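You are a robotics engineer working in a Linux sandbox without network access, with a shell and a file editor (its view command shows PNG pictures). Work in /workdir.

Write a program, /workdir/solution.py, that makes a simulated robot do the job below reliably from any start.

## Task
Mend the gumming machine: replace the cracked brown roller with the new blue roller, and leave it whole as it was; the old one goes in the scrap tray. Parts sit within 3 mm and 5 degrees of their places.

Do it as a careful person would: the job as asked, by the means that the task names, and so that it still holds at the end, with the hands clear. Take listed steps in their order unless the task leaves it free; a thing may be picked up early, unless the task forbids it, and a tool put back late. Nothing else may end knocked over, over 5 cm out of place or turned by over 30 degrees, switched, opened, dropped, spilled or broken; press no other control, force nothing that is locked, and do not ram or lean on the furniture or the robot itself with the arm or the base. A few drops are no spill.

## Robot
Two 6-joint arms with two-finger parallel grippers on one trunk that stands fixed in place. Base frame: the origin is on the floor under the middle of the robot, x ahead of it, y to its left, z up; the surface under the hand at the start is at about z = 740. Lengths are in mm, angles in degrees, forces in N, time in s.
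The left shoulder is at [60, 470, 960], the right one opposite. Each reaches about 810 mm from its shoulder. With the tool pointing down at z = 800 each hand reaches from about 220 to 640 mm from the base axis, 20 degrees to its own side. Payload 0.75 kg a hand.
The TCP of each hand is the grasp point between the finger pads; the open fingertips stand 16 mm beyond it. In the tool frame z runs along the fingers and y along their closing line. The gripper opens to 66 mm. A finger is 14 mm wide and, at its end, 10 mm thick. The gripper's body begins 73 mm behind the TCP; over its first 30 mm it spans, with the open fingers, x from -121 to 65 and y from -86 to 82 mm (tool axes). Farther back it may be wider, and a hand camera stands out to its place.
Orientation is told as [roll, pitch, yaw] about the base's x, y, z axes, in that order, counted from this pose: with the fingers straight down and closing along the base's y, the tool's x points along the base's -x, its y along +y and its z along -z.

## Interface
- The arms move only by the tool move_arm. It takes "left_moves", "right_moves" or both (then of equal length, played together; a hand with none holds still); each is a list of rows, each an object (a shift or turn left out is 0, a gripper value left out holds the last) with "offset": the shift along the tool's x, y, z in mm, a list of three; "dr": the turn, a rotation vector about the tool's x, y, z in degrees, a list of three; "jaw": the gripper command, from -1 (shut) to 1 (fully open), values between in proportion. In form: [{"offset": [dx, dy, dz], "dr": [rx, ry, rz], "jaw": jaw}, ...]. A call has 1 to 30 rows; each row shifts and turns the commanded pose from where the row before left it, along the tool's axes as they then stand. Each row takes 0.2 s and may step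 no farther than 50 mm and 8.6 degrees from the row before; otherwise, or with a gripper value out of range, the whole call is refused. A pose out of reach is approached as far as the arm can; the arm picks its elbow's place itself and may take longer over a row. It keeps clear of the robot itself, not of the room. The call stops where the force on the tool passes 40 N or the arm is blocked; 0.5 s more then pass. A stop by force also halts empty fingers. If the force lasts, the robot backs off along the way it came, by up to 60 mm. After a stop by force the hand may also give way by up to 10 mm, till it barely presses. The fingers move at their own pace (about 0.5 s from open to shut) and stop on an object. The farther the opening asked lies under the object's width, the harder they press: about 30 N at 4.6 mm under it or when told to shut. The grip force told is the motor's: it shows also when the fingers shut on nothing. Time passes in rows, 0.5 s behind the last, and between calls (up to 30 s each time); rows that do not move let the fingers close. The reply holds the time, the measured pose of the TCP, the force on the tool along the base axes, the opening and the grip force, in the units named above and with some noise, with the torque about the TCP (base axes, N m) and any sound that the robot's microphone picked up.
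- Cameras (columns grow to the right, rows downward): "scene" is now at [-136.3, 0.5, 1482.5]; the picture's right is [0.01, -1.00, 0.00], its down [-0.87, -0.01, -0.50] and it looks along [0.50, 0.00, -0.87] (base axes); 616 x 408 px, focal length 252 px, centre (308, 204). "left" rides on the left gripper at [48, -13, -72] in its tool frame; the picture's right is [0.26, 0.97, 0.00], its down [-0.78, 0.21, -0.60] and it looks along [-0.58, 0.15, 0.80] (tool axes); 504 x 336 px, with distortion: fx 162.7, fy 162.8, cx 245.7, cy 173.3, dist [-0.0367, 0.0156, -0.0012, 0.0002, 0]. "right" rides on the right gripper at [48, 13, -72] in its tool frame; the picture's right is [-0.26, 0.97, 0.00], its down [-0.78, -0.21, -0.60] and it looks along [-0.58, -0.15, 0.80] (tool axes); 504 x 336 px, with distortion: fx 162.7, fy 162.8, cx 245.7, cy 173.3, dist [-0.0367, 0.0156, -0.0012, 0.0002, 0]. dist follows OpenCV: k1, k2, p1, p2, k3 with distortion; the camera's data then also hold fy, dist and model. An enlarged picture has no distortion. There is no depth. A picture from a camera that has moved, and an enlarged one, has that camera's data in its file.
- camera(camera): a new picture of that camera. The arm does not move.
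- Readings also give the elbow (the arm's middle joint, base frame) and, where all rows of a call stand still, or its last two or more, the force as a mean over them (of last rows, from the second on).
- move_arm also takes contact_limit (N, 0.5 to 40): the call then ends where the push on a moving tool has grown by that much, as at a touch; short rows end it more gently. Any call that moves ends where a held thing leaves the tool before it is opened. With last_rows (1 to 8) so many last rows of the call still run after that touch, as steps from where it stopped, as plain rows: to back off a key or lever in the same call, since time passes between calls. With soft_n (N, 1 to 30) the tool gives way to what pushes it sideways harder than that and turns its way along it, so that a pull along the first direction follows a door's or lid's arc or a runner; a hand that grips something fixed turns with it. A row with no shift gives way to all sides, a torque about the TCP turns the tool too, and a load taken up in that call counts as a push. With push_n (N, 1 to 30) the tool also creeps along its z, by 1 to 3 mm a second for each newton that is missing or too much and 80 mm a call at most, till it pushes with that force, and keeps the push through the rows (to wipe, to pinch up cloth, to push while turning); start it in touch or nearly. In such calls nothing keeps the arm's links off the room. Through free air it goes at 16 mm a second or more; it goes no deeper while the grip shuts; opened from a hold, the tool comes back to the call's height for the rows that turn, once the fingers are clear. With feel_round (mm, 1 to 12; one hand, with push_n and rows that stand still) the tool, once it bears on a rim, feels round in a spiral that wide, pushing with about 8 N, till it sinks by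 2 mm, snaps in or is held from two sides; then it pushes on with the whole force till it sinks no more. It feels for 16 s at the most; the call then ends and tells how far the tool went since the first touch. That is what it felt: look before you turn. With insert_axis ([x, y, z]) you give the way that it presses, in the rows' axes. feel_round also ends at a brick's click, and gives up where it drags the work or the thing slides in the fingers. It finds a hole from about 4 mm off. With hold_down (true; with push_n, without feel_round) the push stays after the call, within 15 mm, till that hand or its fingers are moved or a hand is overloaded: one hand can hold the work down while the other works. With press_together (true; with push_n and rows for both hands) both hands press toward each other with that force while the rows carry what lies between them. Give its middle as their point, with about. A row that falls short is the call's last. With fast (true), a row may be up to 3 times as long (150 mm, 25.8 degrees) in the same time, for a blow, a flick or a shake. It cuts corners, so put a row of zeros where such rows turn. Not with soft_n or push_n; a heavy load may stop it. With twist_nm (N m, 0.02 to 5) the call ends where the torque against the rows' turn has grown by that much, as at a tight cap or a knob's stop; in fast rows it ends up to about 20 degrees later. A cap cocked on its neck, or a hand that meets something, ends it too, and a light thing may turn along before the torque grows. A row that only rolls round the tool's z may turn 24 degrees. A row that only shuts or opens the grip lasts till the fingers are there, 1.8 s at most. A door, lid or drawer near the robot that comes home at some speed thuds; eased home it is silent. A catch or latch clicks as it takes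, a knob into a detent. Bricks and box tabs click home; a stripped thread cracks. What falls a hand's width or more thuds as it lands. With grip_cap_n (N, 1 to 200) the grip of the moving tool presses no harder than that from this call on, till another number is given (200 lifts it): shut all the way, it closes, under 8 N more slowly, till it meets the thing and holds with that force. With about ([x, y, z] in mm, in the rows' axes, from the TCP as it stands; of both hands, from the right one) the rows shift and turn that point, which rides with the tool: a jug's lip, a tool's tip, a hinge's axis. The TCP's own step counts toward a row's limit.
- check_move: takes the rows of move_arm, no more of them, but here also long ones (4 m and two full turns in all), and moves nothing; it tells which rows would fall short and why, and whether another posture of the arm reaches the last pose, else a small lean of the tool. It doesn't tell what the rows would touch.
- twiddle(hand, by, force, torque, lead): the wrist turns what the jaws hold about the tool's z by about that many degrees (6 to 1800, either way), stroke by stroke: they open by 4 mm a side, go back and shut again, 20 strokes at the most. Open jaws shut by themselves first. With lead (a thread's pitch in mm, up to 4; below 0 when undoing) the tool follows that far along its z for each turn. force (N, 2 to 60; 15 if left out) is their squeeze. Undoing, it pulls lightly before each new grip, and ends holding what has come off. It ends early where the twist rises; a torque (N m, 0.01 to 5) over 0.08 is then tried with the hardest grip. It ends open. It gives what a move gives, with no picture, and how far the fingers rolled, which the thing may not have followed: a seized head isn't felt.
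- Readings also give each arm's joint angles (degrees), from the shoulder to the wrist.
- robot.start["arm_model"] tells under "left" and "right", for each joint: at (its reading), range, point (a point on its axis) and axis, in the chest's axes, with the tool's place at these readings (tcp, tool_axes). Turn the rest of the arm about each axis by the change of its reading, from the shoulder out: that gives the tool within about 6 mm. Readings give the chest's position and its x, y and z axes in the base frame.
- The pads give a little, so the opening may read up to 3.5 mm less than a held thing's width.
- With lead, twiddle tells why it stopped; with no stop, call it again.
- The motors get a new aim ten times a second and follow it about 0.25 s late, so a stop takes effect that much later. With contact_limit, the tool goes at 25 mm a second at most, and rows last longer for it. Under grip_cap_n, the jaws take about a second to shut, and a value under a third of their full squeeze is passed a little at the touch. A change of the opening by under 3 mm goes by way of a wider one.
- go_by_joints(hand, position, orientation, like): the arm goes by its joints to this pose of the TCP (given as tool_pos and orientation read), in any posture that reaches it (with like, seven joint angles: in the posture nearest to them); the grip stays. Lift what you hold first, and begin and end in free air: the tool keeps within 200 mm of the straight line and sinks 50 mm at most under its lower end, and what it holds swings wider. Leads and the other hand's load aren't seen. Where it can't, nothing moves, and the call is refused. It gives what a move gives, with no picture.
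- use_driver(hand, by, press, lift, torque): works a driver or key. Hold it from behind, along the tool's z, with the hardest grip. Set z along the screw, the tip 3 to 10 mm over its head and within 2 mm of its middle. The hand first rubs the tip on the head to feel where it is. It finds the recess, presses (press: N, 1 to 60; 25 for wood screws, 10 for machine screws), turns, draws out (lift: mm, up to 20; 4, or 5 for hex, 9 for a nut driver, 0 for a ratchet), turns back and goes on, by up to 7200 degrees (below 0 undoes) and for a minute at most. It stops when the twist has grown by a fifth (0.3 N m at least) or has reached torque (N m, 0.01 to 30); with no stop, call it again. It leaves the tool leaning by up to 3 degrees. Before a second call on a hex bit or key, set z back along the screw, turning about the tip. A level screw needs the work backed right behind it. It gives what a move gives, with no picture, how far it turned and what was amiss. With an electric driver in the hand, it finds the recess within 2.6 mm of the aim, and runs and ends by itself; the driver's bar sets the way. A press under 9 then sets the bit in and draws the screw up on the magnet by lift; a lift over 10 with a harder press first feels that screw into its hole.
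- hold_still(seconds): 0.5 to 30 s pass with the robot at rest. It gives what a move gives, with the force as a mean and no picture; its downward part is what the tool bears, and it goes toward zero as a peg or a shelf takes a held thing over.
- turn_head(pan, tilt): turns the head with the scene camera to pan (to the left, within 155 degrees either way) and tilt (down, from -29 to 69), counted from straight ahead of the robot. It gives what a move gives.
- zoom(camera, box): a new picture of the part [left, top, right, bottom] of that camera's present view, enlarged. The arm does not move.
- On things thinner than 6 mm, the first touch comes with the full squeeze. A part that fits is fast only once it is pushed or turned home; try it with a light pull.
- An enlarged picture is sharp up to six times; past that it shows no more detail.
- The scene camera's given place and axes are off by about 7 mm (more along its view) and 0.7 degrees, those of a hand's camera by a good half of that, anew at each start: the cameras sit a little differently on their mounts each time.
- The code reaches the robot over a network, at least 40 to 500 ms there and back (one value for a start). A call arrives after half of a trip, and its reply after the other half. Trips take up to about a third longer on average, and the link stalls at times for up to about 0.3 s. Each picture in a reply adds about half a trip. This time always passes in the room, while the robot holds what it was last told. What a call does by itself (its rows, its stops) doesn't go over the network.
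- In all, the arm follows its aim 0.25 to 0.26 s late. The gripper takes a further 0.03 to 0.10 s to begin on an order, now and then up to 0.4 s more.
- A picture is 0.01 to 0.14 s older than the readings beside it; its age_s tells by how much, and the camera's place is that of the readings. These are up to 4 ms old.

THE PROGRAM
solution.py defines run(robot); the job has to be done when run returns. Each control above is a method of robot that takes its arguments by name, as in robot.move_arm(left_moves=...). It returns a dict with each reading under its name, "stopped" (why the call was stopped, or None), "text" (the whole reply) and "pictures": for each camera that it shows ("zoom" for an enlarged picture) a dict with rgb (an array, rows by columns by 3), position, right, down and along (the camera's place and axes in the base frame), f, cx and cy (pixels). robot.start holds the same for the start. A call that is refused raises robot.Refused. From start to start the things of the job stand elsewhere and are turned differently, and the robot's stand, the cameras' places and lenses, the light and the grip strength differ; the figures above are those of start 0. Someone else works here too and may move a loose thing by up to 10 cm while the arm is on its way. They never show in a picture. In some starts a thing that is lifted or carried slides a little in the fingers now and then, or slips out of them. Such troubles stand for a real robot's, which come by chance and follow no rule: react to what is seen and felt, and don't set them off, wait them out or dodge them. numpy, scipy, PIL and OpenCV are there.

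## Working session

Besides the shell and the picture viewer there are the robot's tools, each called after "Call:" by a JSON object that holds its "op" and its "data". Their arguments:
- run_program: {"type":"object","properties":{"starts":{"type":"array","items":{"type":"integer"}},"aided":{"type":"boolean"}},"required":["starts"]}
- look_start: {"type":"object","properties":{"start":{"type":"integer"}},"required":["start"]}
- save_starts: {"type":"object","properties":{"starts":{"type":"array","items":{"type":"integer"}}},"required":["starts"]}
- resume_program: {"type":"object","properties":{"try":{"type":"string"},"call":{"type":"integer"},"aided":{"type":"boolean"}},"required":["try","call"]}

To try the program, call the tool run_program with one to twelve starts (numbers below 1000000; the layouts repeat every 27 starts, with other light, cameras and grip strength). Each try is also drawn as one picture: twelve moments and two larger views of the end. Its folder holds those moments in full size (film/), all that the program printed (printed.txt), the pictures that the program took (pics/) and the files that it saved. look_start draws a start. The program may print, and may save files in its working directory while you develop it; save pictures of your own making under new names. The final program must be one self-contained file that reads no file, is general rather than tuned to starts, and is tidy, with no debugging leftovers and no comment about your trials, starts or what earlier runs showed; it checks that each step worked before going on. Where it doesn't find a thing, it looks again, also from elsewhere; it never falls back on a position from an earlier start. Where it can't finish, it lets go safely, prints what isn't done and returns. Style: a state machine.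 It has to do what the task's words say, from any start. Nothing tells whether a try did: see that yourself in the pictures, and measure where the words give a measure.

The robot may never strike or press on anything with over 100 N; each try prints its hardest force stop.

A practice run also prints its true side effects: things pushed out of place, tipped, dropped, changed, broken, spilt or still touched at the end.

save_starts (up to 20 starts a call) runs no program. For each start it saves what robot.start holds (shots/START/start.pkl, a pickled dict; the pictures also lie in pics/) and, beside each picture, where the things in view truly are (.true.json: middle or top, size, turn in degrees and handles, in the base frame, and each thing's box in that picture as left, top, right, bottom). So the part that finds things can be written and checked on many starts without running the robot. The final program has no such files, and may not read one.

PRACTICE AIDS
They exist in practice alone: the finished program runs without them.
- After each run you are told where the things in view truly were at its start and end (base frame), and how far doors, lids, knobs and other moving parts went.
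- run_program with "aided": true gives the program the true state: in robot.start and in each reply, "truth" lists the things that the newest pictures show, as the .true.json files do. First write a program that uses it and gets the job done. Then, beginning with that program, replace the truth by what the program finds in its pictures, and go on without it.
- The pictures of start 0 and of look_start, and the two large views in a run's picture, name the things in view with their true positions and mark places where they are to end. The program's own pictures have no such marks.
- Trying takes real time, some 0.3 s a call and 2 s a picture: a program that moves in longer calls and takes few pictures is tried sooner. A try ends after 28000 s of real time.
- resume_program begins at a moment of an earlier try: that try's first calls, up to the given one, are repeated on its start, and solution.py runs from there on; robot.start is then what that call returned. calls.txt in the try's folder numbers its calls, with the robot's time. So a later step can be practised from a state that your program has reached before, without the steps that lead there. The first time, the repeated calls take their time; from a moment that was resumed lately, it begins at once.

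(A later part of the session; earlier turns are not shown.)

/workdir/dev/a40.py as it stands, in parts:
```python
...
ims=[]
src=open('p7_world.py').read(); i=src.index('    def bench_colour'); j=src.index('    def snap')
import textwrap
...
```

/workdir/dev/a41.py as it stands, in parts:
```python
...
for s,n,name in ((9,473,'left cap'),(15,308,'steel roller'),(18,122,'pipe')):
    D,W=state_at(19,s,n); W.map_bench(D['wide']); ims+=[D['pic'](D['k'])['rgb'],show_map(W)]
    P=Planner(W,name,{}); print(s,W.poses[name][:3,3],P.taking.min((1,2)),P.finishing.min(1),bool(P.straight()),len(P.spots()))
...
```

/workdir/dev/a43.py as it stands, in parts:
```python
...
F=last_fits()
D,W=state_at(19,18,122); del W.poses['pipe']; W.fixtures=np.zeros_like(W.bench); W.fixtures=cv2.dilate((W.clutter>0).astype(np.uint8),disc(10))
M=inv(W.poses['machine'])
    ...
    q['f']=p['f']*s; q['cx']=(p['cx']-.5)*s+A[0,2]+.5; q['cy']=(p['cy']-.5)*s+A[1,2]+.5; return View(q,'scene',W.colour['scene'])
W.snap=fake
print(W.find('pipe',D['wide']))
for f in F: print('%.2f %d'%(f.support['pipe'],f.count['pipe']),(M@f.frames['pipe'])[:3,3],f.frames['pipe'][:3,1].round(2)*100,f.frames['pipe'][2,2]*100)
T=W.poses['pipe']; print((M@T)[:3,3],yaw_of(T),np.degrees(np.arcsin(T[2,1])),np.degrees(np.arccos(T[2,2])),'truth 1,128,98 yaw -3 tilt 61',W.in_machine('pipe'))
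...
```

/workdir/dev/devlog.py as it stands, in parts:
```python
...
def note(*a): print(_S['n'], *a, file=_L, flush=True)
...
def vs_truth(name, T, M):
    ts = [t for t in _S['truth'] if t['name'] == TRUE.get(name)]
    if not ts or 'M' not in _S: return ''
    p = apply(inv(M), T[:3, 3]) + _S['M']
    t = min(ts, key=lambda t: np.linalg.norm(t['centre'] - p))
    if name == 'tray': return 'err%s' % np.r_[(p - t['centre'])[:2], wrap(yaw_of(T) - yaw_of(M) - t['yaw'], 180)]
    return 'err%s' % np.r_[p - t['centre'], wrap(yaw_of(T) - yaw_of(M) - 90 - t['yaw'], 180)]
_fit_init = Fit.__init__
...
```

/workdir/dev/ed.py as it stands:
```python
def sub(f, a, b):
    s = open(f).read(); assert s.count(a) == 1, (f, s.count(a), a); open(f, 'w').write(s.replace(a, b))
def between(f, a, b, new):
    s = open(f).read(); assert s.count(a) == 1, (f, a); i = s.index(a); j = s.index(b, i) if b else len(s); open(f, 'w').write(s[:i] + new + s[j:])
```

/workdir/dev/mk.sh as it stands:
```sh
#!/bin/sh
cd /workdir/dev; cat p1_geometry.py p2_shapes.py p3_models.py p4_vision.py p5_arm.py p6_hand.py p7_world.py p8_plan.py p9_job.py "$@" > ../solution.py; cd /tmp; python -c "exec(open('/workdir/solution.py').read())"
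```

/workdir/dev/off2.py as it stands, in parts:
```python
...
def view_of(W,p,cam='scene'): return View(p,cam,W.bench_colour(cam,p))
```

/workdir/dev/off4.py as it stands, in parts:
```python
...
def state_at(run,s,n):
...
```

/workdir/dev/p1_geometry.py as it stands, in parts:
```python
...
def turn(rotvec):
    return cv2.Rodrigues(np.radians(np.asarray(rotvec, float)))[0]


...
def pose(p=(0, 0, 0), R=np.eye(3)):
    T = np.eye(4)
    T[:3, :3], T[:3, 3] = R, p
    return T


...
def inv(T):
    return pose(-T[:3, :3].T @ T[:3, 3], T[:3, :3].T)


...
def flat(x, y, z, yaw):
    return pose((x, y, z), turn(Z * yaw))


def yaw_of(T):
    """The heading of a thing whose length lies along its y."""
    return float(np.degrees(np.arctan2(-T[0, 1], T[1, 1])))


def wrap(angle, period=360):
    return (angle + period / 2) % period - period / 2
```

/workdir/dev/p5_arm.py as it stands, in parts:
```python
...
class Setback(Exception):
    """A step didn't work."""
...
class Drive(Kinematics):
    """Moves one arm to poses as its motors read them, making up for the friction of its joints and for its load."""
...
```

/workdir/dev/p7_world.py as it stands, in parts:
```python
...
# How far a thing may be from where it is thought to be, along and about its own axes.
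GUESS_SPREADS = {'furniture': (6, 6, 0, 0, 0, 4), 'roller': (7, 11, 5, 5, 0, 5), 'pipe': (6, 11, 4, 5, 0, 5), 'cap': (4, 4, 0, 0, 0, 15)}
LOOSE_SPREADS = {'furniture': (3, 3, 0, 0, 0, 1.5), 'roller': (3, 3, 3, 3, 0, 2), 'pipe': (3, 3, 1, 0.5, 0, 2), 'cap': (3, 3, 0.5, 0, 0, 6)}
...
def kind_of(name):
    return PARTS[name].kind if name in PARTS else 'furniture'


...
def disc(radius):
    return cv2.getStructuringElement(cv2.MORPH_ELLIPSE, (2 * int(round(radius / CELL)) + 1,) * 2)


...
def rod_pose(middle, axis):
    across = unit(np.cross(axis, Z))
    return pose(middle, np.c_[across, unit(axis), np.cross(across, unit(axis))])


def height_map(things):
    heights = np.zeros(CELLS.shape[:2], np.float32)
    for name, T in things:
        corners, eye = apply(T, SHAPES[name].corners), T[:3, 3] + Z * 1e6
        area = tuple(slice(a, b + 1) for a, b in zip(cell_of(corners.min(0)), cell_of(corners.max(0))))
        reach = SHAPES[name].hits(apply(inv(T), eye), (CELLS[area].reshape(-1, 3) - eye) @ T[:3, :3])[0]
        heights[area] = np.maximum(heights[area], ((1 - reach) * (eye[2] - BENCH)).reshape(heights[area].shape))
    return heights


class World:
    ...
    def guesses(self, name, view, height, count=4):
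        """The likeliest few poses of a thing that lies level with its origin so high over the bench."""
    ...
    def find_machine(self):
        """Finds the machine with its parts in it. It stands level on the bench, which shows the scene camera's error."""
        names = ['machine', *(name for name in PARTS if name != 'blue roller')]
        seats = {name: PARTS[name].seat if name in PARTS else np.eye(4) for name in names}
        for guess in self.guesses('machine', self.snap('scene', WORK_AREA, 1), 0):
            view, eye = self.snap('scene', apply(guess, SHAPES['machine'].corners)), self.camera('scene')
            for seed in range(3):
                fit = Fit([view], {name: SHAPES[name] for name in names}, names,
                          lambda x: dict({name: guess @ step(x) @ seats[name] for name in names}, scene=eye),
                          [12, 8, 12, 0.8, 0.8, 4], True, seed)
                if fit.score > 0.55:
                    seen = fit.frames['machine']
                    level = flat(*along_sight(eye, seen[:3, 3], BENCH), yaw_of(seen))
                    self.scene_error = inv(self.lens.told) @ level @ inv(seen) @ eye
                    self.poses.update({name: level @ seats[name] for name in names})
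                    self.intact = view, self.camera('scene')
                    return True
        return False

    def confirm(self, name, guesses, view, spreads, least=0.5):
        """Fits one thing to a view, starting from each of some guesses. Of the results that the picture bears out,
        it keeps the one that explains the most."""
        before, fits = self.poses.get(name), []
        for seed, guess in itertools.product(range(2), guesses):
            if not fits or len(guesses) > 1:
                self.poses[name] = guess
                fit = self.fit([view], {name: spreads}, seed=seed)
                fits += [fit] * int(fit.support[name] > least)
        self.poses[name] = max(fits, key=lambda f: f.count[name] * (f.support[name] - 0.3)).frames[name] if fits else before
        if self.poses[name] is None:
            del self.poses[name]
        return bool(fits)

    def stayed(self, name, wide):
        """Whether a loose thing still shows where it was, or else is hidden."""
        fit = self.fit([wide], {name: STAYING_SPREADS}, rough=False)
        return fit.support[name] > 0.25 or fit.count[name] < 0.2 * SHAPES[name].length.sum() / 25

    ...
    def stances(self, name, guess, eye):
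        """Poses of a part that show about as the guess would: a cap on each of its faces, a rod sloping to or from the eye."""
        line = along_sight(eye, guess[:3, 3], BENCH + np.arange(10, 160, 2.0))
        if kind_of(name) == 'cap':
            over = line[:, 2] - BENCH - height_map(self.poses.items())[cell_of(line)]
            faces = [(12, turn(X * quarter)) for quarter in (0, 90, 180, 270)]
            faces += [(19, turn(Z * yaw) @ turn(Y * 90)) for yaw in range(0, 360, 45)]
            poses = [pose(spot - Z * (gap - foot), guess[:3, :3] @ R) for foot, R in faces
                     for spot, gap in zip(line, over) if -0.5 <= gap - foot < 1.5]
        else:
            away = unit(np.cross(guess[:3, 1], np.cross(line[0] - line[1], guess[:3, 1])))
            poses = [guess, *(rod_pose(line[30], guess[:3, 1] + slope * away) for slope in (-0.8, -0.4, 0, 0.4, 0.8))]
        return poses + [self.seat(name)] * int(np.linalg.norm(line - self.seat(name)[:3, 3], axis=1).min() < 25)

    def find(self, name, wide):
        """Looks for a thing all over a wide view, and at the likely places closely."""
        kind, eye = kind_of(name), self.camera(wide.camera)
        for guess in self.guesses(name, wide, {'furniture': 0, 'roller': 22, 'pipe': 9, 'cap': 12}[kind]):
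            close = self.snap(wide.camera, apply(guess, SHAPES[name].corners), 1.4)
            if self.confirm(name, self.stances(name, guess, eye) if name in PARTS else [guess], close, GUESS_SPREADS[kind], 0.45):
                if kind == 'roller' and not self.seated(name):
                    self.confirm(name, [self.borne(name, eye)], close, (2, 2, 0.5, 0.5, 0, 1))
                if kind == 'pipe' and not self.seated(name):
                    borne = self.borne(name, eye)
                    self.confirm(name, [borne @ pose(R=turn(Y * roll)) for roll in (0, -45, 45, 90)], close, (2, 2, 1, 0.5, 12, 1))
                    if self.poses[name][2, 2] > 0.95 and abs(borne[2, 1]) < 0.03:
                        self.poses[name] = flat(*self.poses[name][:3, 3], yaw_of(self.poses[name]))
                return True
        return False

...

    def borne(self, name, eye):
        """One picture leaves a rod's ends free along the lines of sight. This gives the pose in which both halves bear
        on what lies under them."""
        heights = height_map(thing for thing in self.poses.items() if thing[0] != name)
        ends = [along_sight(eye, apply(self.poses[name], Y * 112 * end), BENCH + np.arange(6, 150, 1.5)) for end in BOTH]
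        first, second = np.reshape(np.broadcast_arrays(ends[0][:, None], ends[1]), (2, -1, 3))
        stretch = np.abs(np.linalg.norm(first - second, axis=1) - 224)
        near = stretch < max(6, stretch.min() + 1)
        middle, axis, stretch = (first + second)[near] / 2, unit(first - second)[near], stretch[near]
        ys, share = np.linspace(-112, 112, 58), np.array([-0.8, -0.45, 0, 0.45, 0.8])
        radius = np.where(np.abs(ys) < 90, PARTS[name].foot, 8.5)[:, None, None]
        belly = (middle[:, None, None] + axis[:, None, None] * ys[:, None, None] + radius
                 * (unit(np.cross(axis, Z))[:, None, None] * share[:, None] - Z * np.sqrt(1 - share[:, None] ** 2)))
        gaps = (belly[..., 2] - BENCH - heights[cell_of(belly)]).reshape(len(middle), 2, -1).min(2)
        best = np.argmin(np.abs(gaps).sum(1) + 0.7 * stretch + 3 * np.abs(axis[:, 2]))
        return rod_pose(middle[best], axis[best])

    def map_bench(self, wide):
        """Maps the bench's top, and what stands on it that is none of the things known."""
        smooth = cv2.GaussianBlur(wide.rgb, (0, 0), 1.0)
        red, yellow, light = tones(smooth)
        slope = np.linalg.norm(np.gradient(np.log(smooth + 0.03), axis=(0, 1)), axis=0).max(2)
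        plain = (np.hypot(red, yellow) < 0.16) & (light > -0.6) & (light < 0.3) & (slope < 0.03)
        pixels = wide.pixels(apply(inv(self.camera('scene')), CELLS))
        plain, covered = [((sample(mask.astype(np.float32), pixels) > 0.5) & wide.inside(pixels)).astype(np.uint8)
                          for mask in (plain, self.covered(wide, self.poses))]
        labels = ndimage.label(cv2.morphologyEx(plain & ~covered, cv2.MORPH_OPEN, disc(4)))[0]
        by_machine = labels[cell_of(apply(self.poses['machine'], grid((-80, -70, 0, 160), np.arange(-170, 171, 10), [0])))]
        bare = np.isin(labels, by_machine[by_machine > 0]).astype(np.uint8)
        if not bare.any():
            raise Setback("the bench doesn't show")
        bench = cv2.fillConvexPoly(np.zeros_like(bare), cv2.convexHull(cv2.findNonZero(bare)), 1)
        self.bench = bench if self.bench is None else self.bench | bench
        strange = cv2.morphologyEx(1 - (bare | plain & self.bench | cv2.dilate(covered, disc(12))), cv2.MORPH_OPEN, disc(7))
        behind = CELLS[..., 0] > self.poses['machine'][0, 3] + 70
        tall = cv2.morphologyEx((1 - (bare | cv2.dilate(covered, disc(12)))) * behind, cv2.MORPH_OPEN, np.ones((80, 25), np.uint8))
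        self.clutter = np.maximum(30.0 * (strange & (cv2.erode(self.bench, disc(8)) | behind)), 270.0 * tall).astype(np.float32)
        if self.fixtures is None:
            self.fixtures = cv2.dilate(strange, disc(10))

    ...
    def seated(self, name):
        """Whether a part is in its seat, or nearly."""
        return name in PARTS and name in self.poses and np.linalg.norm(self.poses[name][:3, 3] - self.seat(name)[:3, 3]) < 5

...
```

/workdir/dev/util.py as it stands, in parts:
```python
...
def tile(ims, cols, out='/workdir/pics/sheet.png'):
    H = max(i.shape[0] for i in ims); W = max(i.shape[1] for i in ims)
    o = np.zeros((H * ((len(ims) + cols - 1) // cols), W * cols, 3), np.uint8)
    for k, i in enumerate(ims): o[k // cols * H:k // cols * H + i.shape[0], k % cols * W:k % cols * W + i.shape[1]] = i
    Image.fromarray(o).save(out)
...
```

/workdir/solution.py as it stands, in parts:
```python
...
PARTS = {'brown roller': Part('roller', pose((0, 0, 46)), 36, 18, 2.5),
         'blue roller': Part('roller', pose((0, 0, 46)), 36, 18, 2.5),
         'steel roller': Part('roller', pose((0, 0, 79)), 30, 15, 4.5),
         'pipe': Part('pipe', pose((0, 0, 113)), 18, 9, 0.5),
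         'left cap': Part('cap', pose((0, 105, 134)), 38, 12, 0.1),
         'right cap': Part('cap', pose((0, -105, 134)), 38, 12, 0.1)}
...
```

View /workdir/pics/sheet.png

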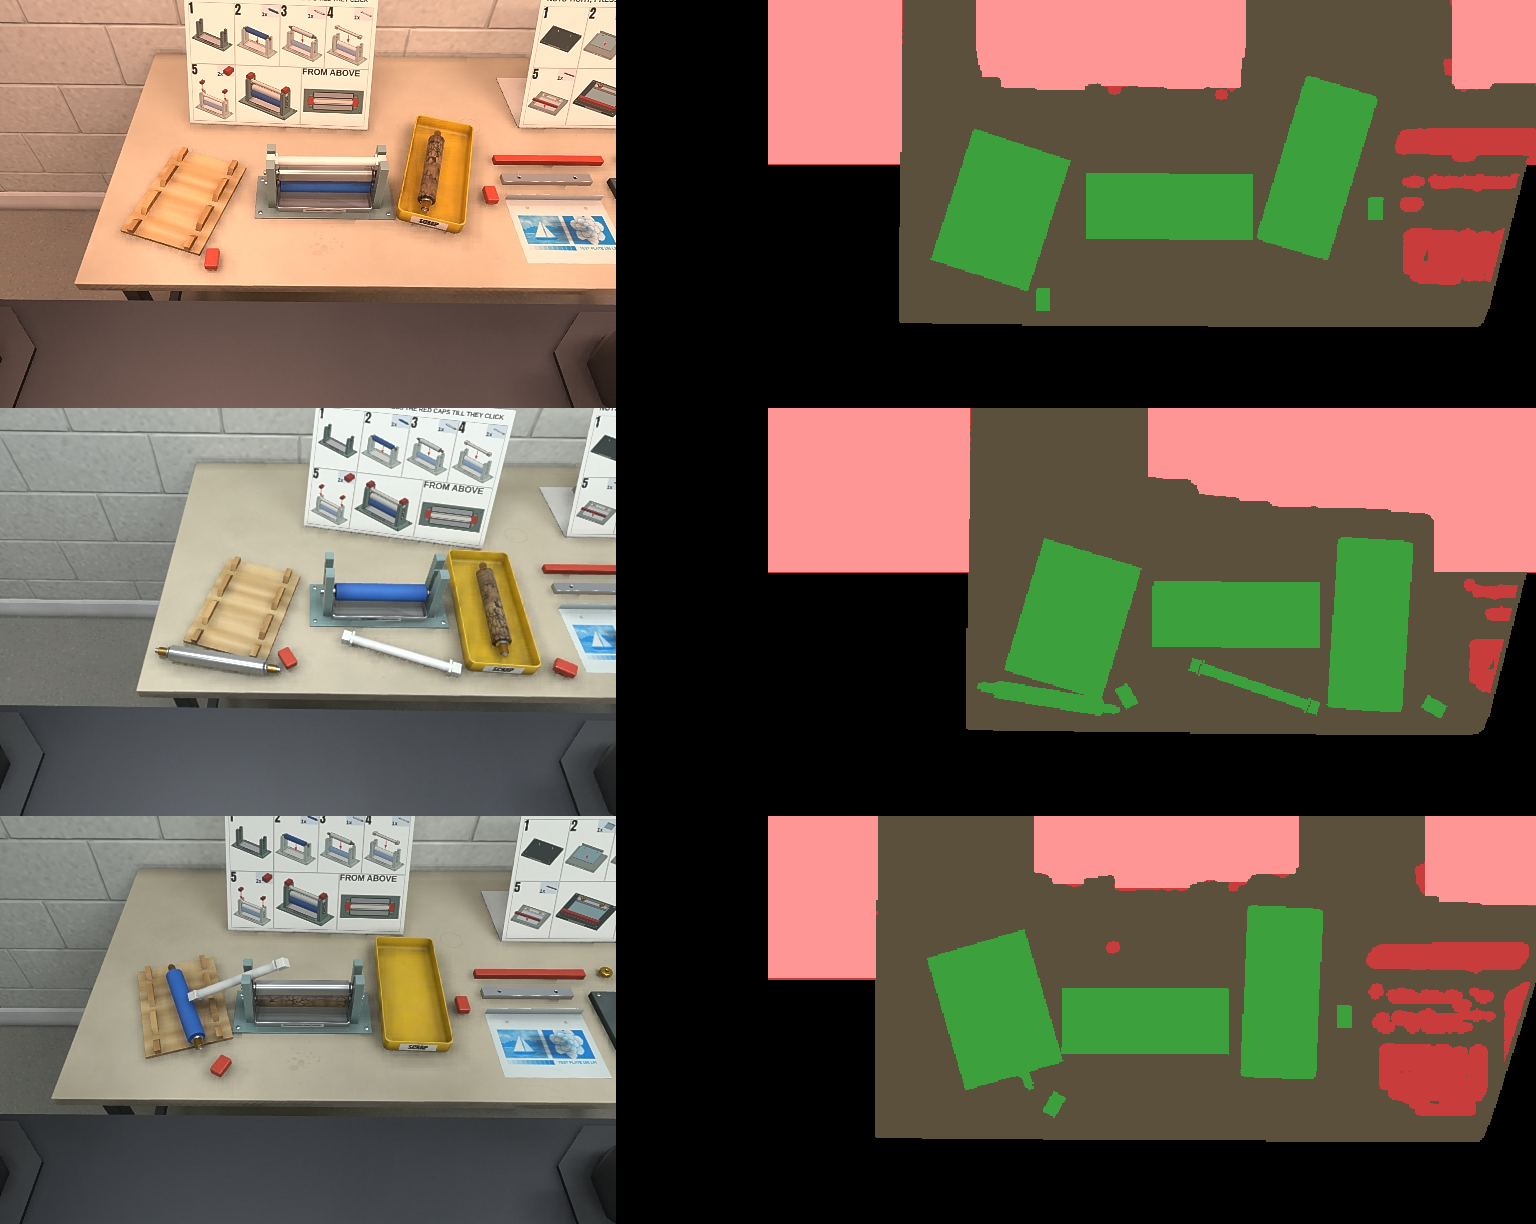

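```bash
cd /workdir/dev; awk '$1>=116 && $1<=122' ../runs/019_start18/log.txt | grep -E "fit.*pipe sc" | cut -c1-150; python - <<'EOF'
exec(open('off4.py').read())
D,W=state_at(19,18,122); print(D['k']); tile([D['pic'](k)['rgb'] for k in range(D['k']+1,D['k']+5)],2)
EOF
```

```text
120   fit [38] pipe sc 0.43 pip0.43/127 x [-1.9  1.2 -0.  -0.  -2. ] err[ 84.4   6.3 -89.   31.3] 0.3s
120   fit [39] pipe sc 0.42 pip0.43/128 x [-1.9  1.1 -0.1  0.  -1.9] err[ 84.5   6.2 -89.1  31.4] 0.3s
121   fit [40] pipe sc 0.43 pip0.44/170 x [-1.7 10.3 -0.2  0.7  0.2] err[  52.  -607.8  -89.2    3.5] 0.3s
121   fit [41] pipe sc 0.44 pip0.45/170 x [-1.7 10.6 -0.2  0.5  0. ] err[  52.  -607.5  -89.2    3.3] 0.3s
122   fit [42] pipe sc 0.37 pip0.46/8 x [-0.5 -4.4 -0.  -0.   0.2] err[  62.9 -142.4  -89.     3.5] 0.3s
122   fit [43] pipe sc 0.17 pip0.19/17 x [ -3.9 -12.   -0.1   0.1  -3. ] err[  42.3 -149.5  -69.1    0.3] 0.3s
122   fit [44] pipe sc 0.52 pip0.52/128 x [ 3.4  3.7  0.   0.2 -0.2] err[  -9.1 -132.1   -1.     3.1] 0.3s
122   fit [45] pipe sc 0.34 pip0.35/157 x [-21.5  15.7  -0.8   0.1   0. ] err[ -22.5 -112.3   14.2    3. ] 0.3s
122   fit [46] pipe sc 0.10 pip0.15/4 x [ 1.3 -2.7  0.  -0.1  1.1] err[  64.7 -140.6  -89.     4.3] 0.3s
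122   fit [47] pipe sc 0.22 pip0.25/17 x [ -4.  -13.   -0.1   0.1  -2.9] err[  42.2 -150.5  -69.1    0.4] 0.2s
122   fit [48] pipe sc 0.51 pip0.52/127 x [ 3.4  3.7  0.   0.2 -0.1] err[  -9.1 -132.1   -1.     3.1] 0.3s
122   fit [49] pipe sc 0.40 pip0.41/150 x [-21.4  -2.3  -0.9   0.   -0. ] err[ -22.4 -130.3   14.1    3. ] 0.3s
25
```

View /workdir/pics/sheet.png

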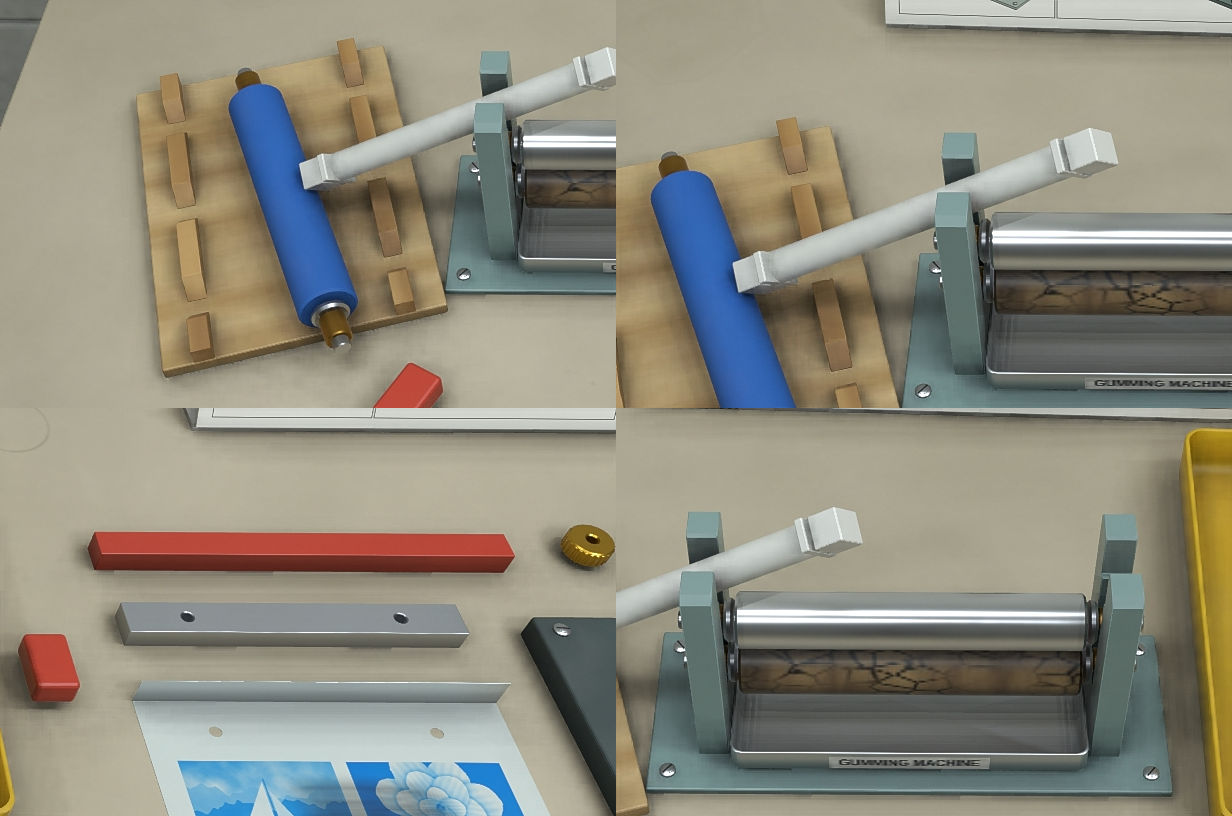

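```bash
cd /workdir/dev; python - <<'EOF'
from ed import *
f='p7_world.py'
sub(f,"""            poses = [guess, *(rod_pose(line[30], guess[:3, 1] + slope * away) for slope in (-0.8, -0.4, 0, 0.4, 0.8))]
""","""            poses = [guess, *(rod_pose(line[30], guess[:3, 1] + slope * away) for slope in (-0.8, -0.4, 0, 0.4, 0.8))]
            poses = [rolled for T in poses for rolled in rollings(name, T)]
""")
sub(f,"def height_map(things):",'''def rollings(name, T):
    """A rod's pose, turned about its axis in those ways that show differently."""
    return [T @ pose(R=turn(Y * roll)) for roll in ((0, -45, 45, 90) if name == 'pipe' else (0,))]


def height_map(things):''')
sub(f,"'pipe': (6, 11, 4, 5, 0, 5)","'pipe': (6, 11, 4, 5, 10, 5)")
between(f,"                if kind == 'roller' and not self.seated(name):","                return True\n        return False\n\n    def end_play","""                if kind in ('roller', 'pipe') and not self.seated(name):
                    self.confirm(name, rollings(name, self.borne(name, eye)), close, (2, 2, 1, 0.5, 10 * (kind == 'pipe'), 1), 0.4)
                    T = self.poses[name]
                    if T[2, 2] > 0.95 and abs(T[2, 1]) < 0.02:
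                        self.poses[name] = flat(*T[:3, 3], yaw_of(T))
""")
sub(f,"self.fixtures = cv2.dilate(strange, disc(10))","self.fixtures = cv2.dilate(cv2.morphologyEx(strange, cv2.MORPH_CLOSE, disc(25)), disc(10))")
s=open('a43.py').read()
s=s.replace("W.snap=fake","W.snap=lambda *a,**k: view_of(W,D['pic'](D['k']+2))").replace("W.fixtures=np.zeros_like(W.bench); W.fixtures=cv2.dilate((W.clutter>0).astype(np.uint8),disc(10))","W.map_bench(D['wide'])")
s=s.replace("for f in F: print","for f in sorted(F[:-8],key=lambda f:-f.score)[:6]+F[-8:]: print").replace("F[:12]","F[:-8]")
open('a43.py','w').write(s)
EOF
time python a43.py
```

```text
[ 87.7 134.1   9. ] 29.999999999999996
[ 63.5 182.    9. ] 29.999999999999996
[111.9  86.3   9. ] 22.500000000000004
[-7.7  1.7  9. ] -0.0
True
0.85 140 [ 26.4 132.6  68.6] [ -1.  89. -46.] 50.249941570629396
0.85 140 [ 26.4 132.6  68.6] [ -1.  89. -46.] 50.29601437303697
0.83 134 [ 27.  133.3  67.6] [ -2.  89. -45.] 49.34131150658554
0.83 133 [ 29.9 133.4  64.6] [ -1.  89. -46.] 46.74920325629361
0.83 133 [ 29.8 133.4  64.6] [ -1.  89. -46.] 46.78988513373802
0.81 139 [ 27.4 133.3  67.3] [ -2.  89. -45.] 50.580095163673356
0.54 112 [ 73.9 132.9  21.3] [-55.  83.  10.] 68.42589005050537
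0.49 131 [ 74.9 130.1  21.7] [-54.  84.  10.] 74.648015085589
0.55 109 [ 73.9 132.1  21.7] [-54.  84.  10.] 64.71101804219694
0.40 158 [ 74.5 129.8  22.2] [-54.  84.   9.] -6.25053806031696
0.55 131 [ 74.2 132.1  21.3] [-54.  83.  10.] 82.63557571023199
0.50 131 [ 74.9 130.2  21.7] [-54.  84.  10.] 74.49136021282034
0.56 109 [ 73.8 132.2  21.7] [-54.  83.  10.] 64.67015862705094
0.40 158 [ 74.5 129.8  22.2] [-54.  84.   9.] -6.145176723599472
[ 74.2 132.1  21.3] 33.119875518041546 5.9083200414482135 34.27381405071585 truth 1,128,98 yaw -3 tilt 61 False
(np.float64(10.63525817164128), 'left', 38, array([[ -0.3,  -0.5,  -0.8],
       [ 66.4, 154.8,  32.7]]), array([[  0.,   0.,   1.],
       [-50., 360.,   9.]]))
real	0m33.272s
user	0m33.088s
sys	0m0.472s
```

View /workdir/pics/sheet.png

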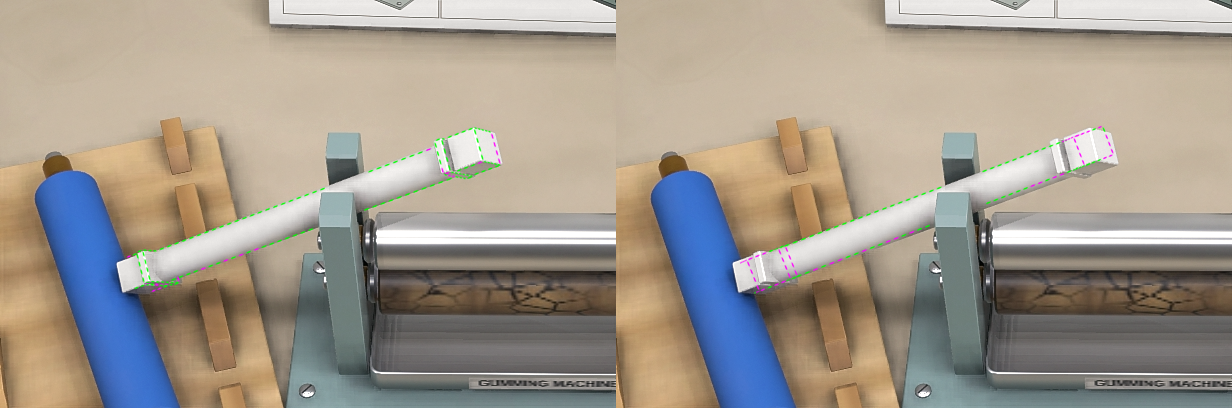

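```bash
cd /workdir/dev; python - <<'EOF'
from ed import *
f='p7_world.py'
between(f,"    def confirm(self, name","    def stayed(",'''    def confirm(self, name, guesses, view, spreads, least=0.5):
        """Fits one thing to a view, starting from each of some guesses. Of the results that the picture bears out,
        it keeps the one that explains the most, and tells how well it is borne out (0 if there is none)."""
        before, fits = self.poses.pop(name, None), []
        for seed, guess in itertools.product(range(2), guesses):
            if not fits or len(guesses) > 1:
                self.poses[name] = guess
                fit = self.fit([view], {name: spreads}, seed=seed)
                fits += [fit] * int(fit.support[name] > least)
        best = max(fits, key=lambda f: f.count[name] * (f.support[name] - 0.3), default=None)
        self.poses[name] = best.frames[name] if best else before
        if self.poses[name] is None:
            del self.poses[name]
        return best.support[name] if best else 0

''')
between(f,"            if self.confirm(name, self.stances(name, guess, eye)","    def end_play","""            support = self.confirm(name, self.stances(name, guess, eye) if name in PARTS else [guess], close, GUESS_SPREADS[kind])
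            if support and kind in ('roller', 'pipe') and not self.seated(name):
                for trust, least in ((0, support - 0.12), (0.6, 0.4)):
                    borne = rollings(name, self.borne(name, eye, trust))
                    if self.confirm(name, borne, close, (2, 2, 1, 0.5, 10 * (kind == 'pipe'), 1), least):
                        break
                T = self.poses[name]
                if T[2, 2] > 0.95 and abs(T[2, 1]) < 0.02:
                    self.poses[name] = flat(*T[:3, 3], yaw_of(T))
            if support:
                return True
        return False

""")
sub(f,'''    def borne(self, name, eye):
        """One picture leaves a rod's ends free along the lines of sight. This gives the pose in which both halves bear
        on what lies under them."""''','''    def borne(self, name, eye, trust):
        """One picture leaves a rod's ends free along the lines of sight. This gives the pose in which both halves bear
        on what lies under them. A degree off the axis that was seen counts as much as a gap of `trust` mm."""''')
sub(f,"BENCH + np.arange(6, 150, 1.5))","BENCH + np.arange(6, 210, 1.5))")
sub(f,"        best = np.argmin(np.abs(gaps).sum(1) + 0.7 * stretch + 3 * np.abs(axis[:, 2]))","""        turned = np.degrees(np.linalg.norm(axis - self.poses[name][:3, 1], axis=1))
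        best = np.argmin(np.abs(gaps).sum(1) + 0.7 * stretch + 3 * np.abs(axis[:, 2]) + trust * turned)""")
EOF
time python a43.py | tail -11
```

```text
0.62 154 [ -1.5 127.7  99.9] [  6.  85. -52.] 50.88962719630275
0.80 167 [ -0.9 127.3  99.5] [  6.  85. -52.] 48.61674064076023
0.80 162 [ -1.3 127.3  99.9] [  6.  85. -52.] 47.816902352580975
0.80 144 [ -1.3 127.3  99.9] [  6.  85. -52.] 58.40083962088286
0.62 154 [ -1.5 127.7  99.9] [  6.  85. -52.] 50.88383254116702
0.81 161 [ -0.9 127.3  99.5] [  6.  85. -52.] 48.54283214479521
0.80 162 [ -1.3 127.3  99.9] [  6.  85. -52.] 47.81685560154866
[ -0.9 127.3  99.5] -3.9107764760267196 -31.228109979785614 60.9110139543771 truth 1,128,98 yaw -3 tilt 61 True
(np.float64(18.737188790469162), 'left', 38, array([[ -0.5,  -0.5,  -0.7],
       [  5.2, 140.2, 101.7]]), array([[   0.6,    0. ,    0.8],
       [-150. ,  300. ,   16. ]]))
real	0m30.961s
user	0m30.904s
sys	0m0.328s
```

```bash
cd /workdir/dev; cat > inject.py <<'EOF'
MOST_MOVES, MOST_SETBACKS = 26, 7
_send = Drive.send
def send(self, aims, opening=None):
    J = _S.get('job')
    if J and 'drops' not in _S:
        rng = np.random.default_rng(int(J.robot.start['pictures']['scene']['rgb'].sum()))
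        _S['drops'] = {int(k): rng.uniform(0.1, 1) for k in (rng.integers(1, 6), rng.integers(7, 13))}
    if J and _S.get('state') == 'carry' and self.held and J.moves in _S['drops'] and len(aims) > 1:
        k = min(int(_S['drops'].pop(J.moves) * len(aims)), len(aims) - 1)
        _send(self, aims[:k]); _send(self, aims[k:k + 2], min(self.opening + 9, 66)); _send(self, [self.aim] * 2, 0)
        note('INJECTED', self.held, (inv(J.world.poses['machine']) @ self.tool)[:3, 3])
        raise Setback('dropped on purpose')
    _send(self, aims, opening)
Drive.send = send
EOF
python - <<'EOF'
from ed import *
sub('devlog.py',"    return 'err%s' % np.r_[p - t['centre'], wrap(yaw_of(T) - yaw_of(M) - 90 - t['yaw'], 180)]","    return 'err%s' % np.r_[p - t['centre'], wrap(yaw_of(T) - yaw_of(M) - 90 - t['yaw'], 180)] + (' tilt %d/%d' % (np.degrees(np.arccos(np.clip(T[2, 2], -1, 1))), t['tilt']) if kind_of(name) in ('cap', 'pipe') and (t['tilt'] or T[2, 2] < 0.99) else '')")
EOF
./mk.sh devlog.py inject.py
```

```text
(no output)
```

Call:
{"op": "run_program", "data": {"starts": [28,29,31,33,36,39,42,43], "aided": true}}

```text
start 28: the program ran to its end; ended at 1051 s after 653 calls; force stops 0; side effects: none; picture: runs/020_start28/film.png
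truly, at the start (base frame, mm): new blue roller middle [370.0, 186.0, 759.0], turned -96.0 degrees; steel roller middle [452.0, 45.0, 819.0], turned -90.0 degrees; gum pipe middle [452.0, 45.0, 853.0], turned -90.0 degrees; keeper cap middle [452.0, 150.0, 874.0], turned -90.0 degrees; keeper cap middle [452.0, -60.0, 874.0], turned -90.0 degrees; cracked brown roller middle [452.0, 45.0, 786.0], turned -90.0 degrees; scrap top [462.0, -211.0, 744.0], turned -102.0 degrees; roller rest middle [468.0, 353.0, 750.0], turned -96.0 degrees; scrap tray middle [462.0, -211.0, 757.0], turned -102.0 degrees
truly, at the end (base frame, mm): new blue roller middle [452.0, 45.0, 786.0], turned -90.0 degrees; steel roller middle [452.0, 46.0, 818.0], turned -90.0 degrees; gum pipe middle [452.0, 46.0, 853.0], turned -90.0 degrees; keeper cap middle [452.0, 150.0, 874.0], turned -91.0 degrees; keeper cap middle [452.0, -126.0, 752.0], turned -103.0 degrees; cracked brown roller middle [467.0, -198.0, 762.0], turned 168.0 degrees; scrap top [463.0, -210.0, 744.0], turned -102.0 degrees; test plate middle [377.0, -433.0, 749.0], turned -90.0 degrees; roller rest middle [468.0, 353.0, 750.0], turned -96.0 degrees; head clamp bar middle [502.0, -433.0, 746.0], turned -90.0 degrees
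carry: dropped on purpose
lift: stopped in row 9 (left hand): the held thing left the tool; the commanded pose is now the measured one
carry: dropped on purpose
choose: no way is free to go on with the right cap
choose: no way is free to go on with the right cap
choose: no way is free to go on with the right cap
choose: no way is free to go on with the right cap
Not done: the right cap
calls 653 cpu 217

start 29: the program ran to its end; ended at 1191 s after 730 calls; force stops 0; side effects: none; picture: runs/020_start29/film.png
truly, at the start (base frame, mm): new blue roller middle [388.0, 254.0, 770.0], turned -106.0 degrees; steel roller middle [452.0, -55.0, 819.0], turned -90.0 degrees; gum pipe middle [452.0, -55.0, 853.0], turned -90.0 degrees; keeper cap middle [452.0, 50.0, 874.0], turned -90.0 degrees; keeper cap middle [452.0, -160.0, 874.0], turned -90.0 degrees; cracked brown roller middle [452.0, -55.0, 786.0], turned -90.0 degrees; scrap top [426.0, -293.0, 744.0], turned -91.0 degrees; scrap tray middle [426.0, -293.0, 757.0], turned -91.0 degrees; roller rest middle [460.0, 233.0, 750.0], turned -106.0 degrees; leaflet middle [747.0, 54.0, 873.0], turned -86.0 degrees; test plate middle [377.0, -533.0, 749.0], turned -90.0 degrees
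truly, at the end (base frame, mm): new blue roller middle [452.0, -54.0, 786.0], turned -90.0 degrees; steel roller middle [452.0, -55.0, 819.0], turned 90.0 degrees; gum pipe middle [452.0, -54.0, 852.0], turned -90.0 degrees; keeper cap middle [452.0, 50.0, 874.0], turned -90.0 degrees; keeper cap middle [452.0, -160.0, 874.0], turned -90.0 degrees; cracked brown roller middle [426.0, -281.0, 762.0], turned 179.0 degrees; scrap top [427.0, -293.0, 744.0], turned -91.0 degrees; test plate middle [377.0, -533.0, 749.0], turned -90.0 degrees; scrap tray middle [427.0, -293.0, 757.0], turned -91.0 degrees; head clamp bar middle [502.0, -533.0, 746.0], turned -90.0 degrees; roller rest middle [461.0, 244.0, 750.0], turned -106.0 degrees
carry: dropped on purpose
carry: dropped on purpose
lift: stopped in row 9 (right hand): the held thing left the tool; the commanded pose is now the measured one
The machine is whole again with the blue roller in it, and the brown one is in the scrap tray.
calls 730 cpu 269

start 31: the program ran to its end; ended at 1046 s after 594 calls; force stops 0; side effects: none; picture: runs/020_start31/film.png
truly, at the start (base frame, mm): new blue roller middle [360.0, 60.0, 758.0], turned 78.0 degrees; steel roller middle [452.0, -55.0, 819.0], turned -90.0 degrees; gum pipe middle [452.0, -55.0, 853.0], turned -90.0 degrees; keeper cap middle [452.0, 50.0, 874.0], turned -90.0 degrees; keeper cap middle [452.0, -160.0, 874.0], turned -90.0 degrees; cracked brown roller middle [452.0, -55.0, 786.0], turned -90.0 degrees; scrap top [552.0, -324.0, 744.0], turned -89.0 degrees; scrap tray middle [552.0, -324.0, 757.0], turned -89.0 degrees; roller rest middle [423.0, 267.0, 750.0], turned -75.0 degrees; head clamp bar middle [502.0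, -533.0, 746.0], turned -90.0 degrees; test plate middle [377.0, -533.0, 749.0], turned -90.0 degrees; tail clamp bar middle [557.0, -555.0, 747.0], turned -90.0 degrees; leaflet middle [741.0, 43.0, 873.0], turned -80.0 degrees
truly, at the end (base frame, mm): new blue roller middle [452.0, -54.0, 786.0], turned -90.0 degrees; steel roller middle [452.0, -56.0, 818.0], turned -90.0 degrees; gum pipe middle [452.0, -55.0, 853.0], turned -90.0 degrees; keeper cap middle [452.0, 50.0, 874.0], turned -90.0 degrees; keeper cap middle [452.0, -160.0, 874.0], turned -90.0 degrees; cracked brown roller middle [548.0, -322.0, 762.0], turned -179.0 degrees; scrap top [552.0, -324.0, 744.0], turned -89.0 degrees; test plate middle [377.0, -533.0, 749.0], turned -90.0 degrees; head clamp bar middle [502.0, -533.0, 746.0], turned -90.0 degrees; roller rest middle [428.0, 266.0, 750.0], turned -75.0 degrees; tail clamp bar middle [557.0, -555.0, 747.0], turned -90.0 degrees
carry: dropped on purpose
The machine is whole again with the blue roller in it, and the brown one is in the scrap tray.
calls 594 cpu 180

start 33: the program ran to its end; ended at 1039 s after 656 calls; force stops 0; side effects: none; picture: runs/020_start33/film.png
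truly, at the start (base frame, mm): new blue roller middle [363.0, 107.0, 758.0], turned -107.0 degrees; steel roller middle [452.0, -5.0, 819.0], turned -90.0 degrees; gum pipe middle [452.0, -5.0, 853.0], turned -90.0 degrees; keeper cap middle [452.0, 100.0, 874.0], turned -90.0 degrees; keeper cap middle [452.0, -110.0, 874.0], turned -90.0 degrees; cracked brown roller middle [452.0, -5.0, 786.0], turned -90.0 degrees; scrap top [446.0, -234.0, 744.0], turned -96.0 degrees; scrap tray middle [446.0, -234.0, 757.0], turned -96.0 degrees; roller rest middle [423.0, 299.0, 750.0], turned -83.0 degrees; test plate middle [377.0, -483.0, 749.0], turned -90.0 degrees
truly, at the end (base frame, mm): new blue roller middle [452.0, -4.0, 786.0], turned -90.0 degrees; steel roller middle [452.0, -6.0, 818.0], turned -90.0 degrees; gum pipe middle [452.0, -6.0, 853.0], turned -90.0 degrees; keeper cap middle [452.0, 100.0, 874.0], turned -90.0 degrees; keeper cap middle [452.0, -110.0, 874.0], turned -90.0 degrees; cracked brown roller middle [442.0, -232.0, 762.0], turned 174.0 degrees; scrap top [448.0, -234.0, 744.0], turned -96.0 degrees; test plate middle [377.0, -483.0, 749.0], turned -90.0 degrees; roller rest middle [421.0, 299.0, 750.0], turned -83.0 degrees; head clamp bar middle [502.0, -483.0, 746.0], turned -90.0 degrees; scrap tray middle [448.0, -234.0, 757.0], turned -96.0 degrees; tail clamp bar middle [557.0, -505.0, 747.0], turned -90.0 degrees
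carry: dropped on purpose
carry: dropped on purpose
The machine is whole again with the blue roller in it, and the brown one is in the scrap tray.
calls 656 cpu 208

start 36: the program ran to its end; ended at 1074 s after 676 calls; force stops 0; side effects: gm keeper0 on the floor; picture: runs/020_start36/film.png
truly, at the start (base frame, mm): new blue roller middle [425.0, 198.0, 767.0], turned -18.0 degrees; steel roller middle [452.0, -55.0, 819.0], turned -90.0 degrees; gum pipe middle [452.0, -55.0, 853.0], turned -90.0 degrees; keeper cap middle [452.0, 50.0, 874.0], turned -90.0 degrees; keeper cap middle [452.0, -160.0, 874.0], turned -90.0 degrees; cracked brown roller middle [452.0, -55.0, 786.0], turned -90.0 degrees; scrap top [517.0, -299.0, 744.0], turned -107.0 degrees; roller rest middle [446.0, 228.0, 750.0], turned -108.0 degrees; scrap tray middle [517.0, -299.0, 757.0], turned -107.0 degrees; test plate middle [377.0, -533.0, 749.0], turned -90.0 degrees; head clamp bar middle [502.0, -533.0, 746.0], turned -90.0 degrees; leaflet middle [756.0, 42.0, 873.0], turned -92.0 degrees
truly, at the end (base frame, mm): new blue roller middle [452.0, -55.0, 786.0], turned -90.0 degrees; steel roller middle [452.0, -54.0, 818.0], turned -90.0 degrees; gum pipe middle [452.0, -55.0, 853.0], turned -90.0 degrees; keeper cap middle [161.0, 288.0, 12.0], turned 1.0 degrees; keeper cap middle [423.0, -384.0, 752.0], turned -91.0 degrees; cracked brown roller middle [514.0, -298.0, 762.0], turned -17.0 degrees; scrap top [517.0, -300.0, 744.0], turned -106.0 degrees; test plate middle [377.0, -533.0, 749.0], turned -90.0 degrees; head clamp bar middle [502.0, -533.0, 746.0], turned -90.0 degrees; roller rest middle [445.0, 225.0, 750.0], turned -108.0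 degrees; scrap tray middle [517.0, -300.0, 757.0], turned -106.0 degrees
carry: dropped on purpose
lift: stopped in row 8 (right hand): the held thing left the tool; the commanded pose is now the measured one
carry: dropped on purpose
search: not found: left cap
search: not found: left cap
search: not found: left cap
search: not found: left cap
Not done: the left cap, the right cap
calls 676 cpu 224

start 39: the program ran to its end; ended at 896 s after 600 calls; force stops 0; side effects: none; picture: runs/020_start39/film.png
truly, at the start (base frame, mm): new blue roller middle [472.0, 117.0, 758.0], turned -180.0 degrees; steel roller middle [452.0, -55.0, 819.0], turned -90.0 degrees; gum pipe middle [452.0, -55.0, 853.0], turned -90.0 degrees; keeper cap middle [452.0, 50.0, 874.0], turned -90.0 degrees; keeper cap middle [452.0, -160.0, 874.0], turned -90.0 degrees; cracked brown roller middle [452.0, -55.0, 786.0], turned -90.0 degrees; scrap top [427.0, -281.0, 744.0], turned -100.0 degrees; roller rest middle [510.0, 267.0, 750.0], turned -87.0 degrees; scrap tray middle [427.0, -281.0, 757.0], turned -100.0 degrees
truly, at the end (base frame, mm): new blue roller middle [453.0, -56.0, 786.0], turned 90.0 degrees; steel roller middle [452.0, -54.0, 818.0], turned -90.0 degrees; gum pipe middle [452.0, -54.0, 853.0], turned -90.0 degrees; keeper cap middle [452.0, 50.0, 874.0], turned -89.0 degrees; keeper cap middle [452.0, -160.0, 874.0], turned -90.0 degrees; cracked brown roller middle [427.0, -267.0, 762.0], turned 170.0 degrees; scrap top [428.0, -280.0, 744.0], turned -100.0 degrees; test plate middle [377.0, -533.0, 749.0], turned -90.0 degrees; scrap tray middle [428.0, -280.0, 757.0], turned -100.0 degrees; head clamp bar middle [502.0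, -533.0, 746.0], turned -90.0 degrees
carry: dropped on purpose
carry: dropped on purpose
The machine is whole again with the blue roller in it, and the brown one is in the scrap tray.
calls 600 cpu 187

start 42: the program ran to its end; ended at 594 s after 299 calls; force stops 1, the hardest at 40 N; side effects: gm rider on the floor; gm worn is still touched; picture: runs/020_start42/film.png
truly, at the start (base frame, mm): new blue roller middle [343.0, -39.0, 761.0], turned -117.0 degrees; steel roller middle [452.0, -155.0, 819.0], turned -90.0 degrees; gum pipe middle [452.0, -155.0, 853.0], turned -90.0 degrees; keeper cap middle [452.0, -50.0, 874.0], turned -90.0 degrees; keeper cap middle [452.0, -260.0, 874.0], turned -90.0 degrees; cracked brown roller middle [452.0, -155.0, 786.0], turned -90.0 degrees; scrap top [440.0, -378.0, 744.0], turned -94.0 degrees; roller rest middle [443.0, 118.0, 750.0], turned -106.0 degrees; scrap tray middle [440.0, -378.0, 757.0], turned -94.0 degrees
truly, at the end (base frame, mm): new blue roller middle [347.0, -41.0, 761.0], turned -115.0 degrees; steel roller middle [149.0, 182.0, 15.0], turned -68.0 degrees; gum pipe middle [401.0, -499.0, 749.0], turned -170.0 degrees; keeper cap middle [324.0, -185.0, 752.0], turned -60.0 degrees; keeper cap middle [343.0, -244.0, 752.0], turned -60.0 degrees; cracked brown roller middle [227.0, -469.0, 1043.0], turned 1.0 degrees; scrap top [440.0, -378.0, 744.0], turned -94.0 degrees; scrap tray middle [440.0, -378.0, 757.0], turned -94.0 degrees; test plate middle [377.0, -633.0, 749.0], turned -90.0 degrees; head clamp bar middle [502.0, -633.0, 746.0], turned -90.0 degrees
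carry: dropped on purpose
grasp: stopped in row 3 (right hand): the force on the tool passed its limit at 40 N (the readings are from after the stop); the commanded pose is now the measured one
grasp: the steel roller isn't between the fingers
grasp: the steel roller isn't between the fingers
grasp: the steel roller isn't between the fingers
grasp: the steel roller isn't between the fingers
grasp: the steel roller isn't between the fingers
Not done: the brown roller, the blue roller, the steel roller, the pipe, the left cap, the right cap
calls 299 cpu 175

start 43: the program ran to its end; ended at 1882 s after 1288 calls; force stops 0; side effects: none; picture: runs/020_start43/film.png
truly, at the start (base frame, mm): new blue roller middle [419.0, 235.0, 770.0], turned -106.0 degrees; steel roller middle [452.0, -105.0, 819.0], turned -90.0 degrees; gum pipe middle [452.0, -105.0, 853.0], turned -90.0 degrees; keeper cap middle [452.0, 0.0, 874.0], turned -90.0 degrees; keeper cap middle [452.0, -210.0, 874.0], turned -90.0 degrees; cracked brown roller middle [452.0, -105.0, 786.0], turned -90.0 degrees; scrap top [450.0, -352.0, 744.0], turned -91.0 degrees; scrap tray middle [450.0, -352.0, 757.0], turned -91.0 degrees; roller rest middle [491.0, 214.0, 750.0], turned -106.0 degrees
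truly, at the end (base frame, mm): new blue roller middle [452.0, -105.0, 786.0], turned -90.0 degrees; steel roller middle [452.0, -104.0, 819.0], turned -90.0 degrees; gum pipe middle [452.0, -106.0, 853.0], turned -90.0 degrees; keeper cap middle [338.0, -100.0, 752.0], turned 151.0 degrees; keeper cap middle [452.0, 0.0, 874.0], turned -90.0 degrees; cracked brown roller middle [450.0, -338.0, 762.0], turned 179.0 degrees; scrap top [451.0, -351.0, 744.0], turned -91.0 degrees; test plate middle [377.0, -583.0, 749.0], turned -90.0 degrees; scrap tray middle [451.0, -351.0, 757.0], turned -91.0 degrees; head clamp bar middle [502.0, -583.0, 746.0], turned -90.0 degrees
carry: dropped on purpose
carry: dropped on purpose
insert: the right cap doesn't go in
insert: the right cap doesn't go in
insert: the right cap doesn't go in
insert: the right cap doesn't go in
insert: the right cap doesn't go in
Not done: the right cap
calls 1288 cpu 420
```

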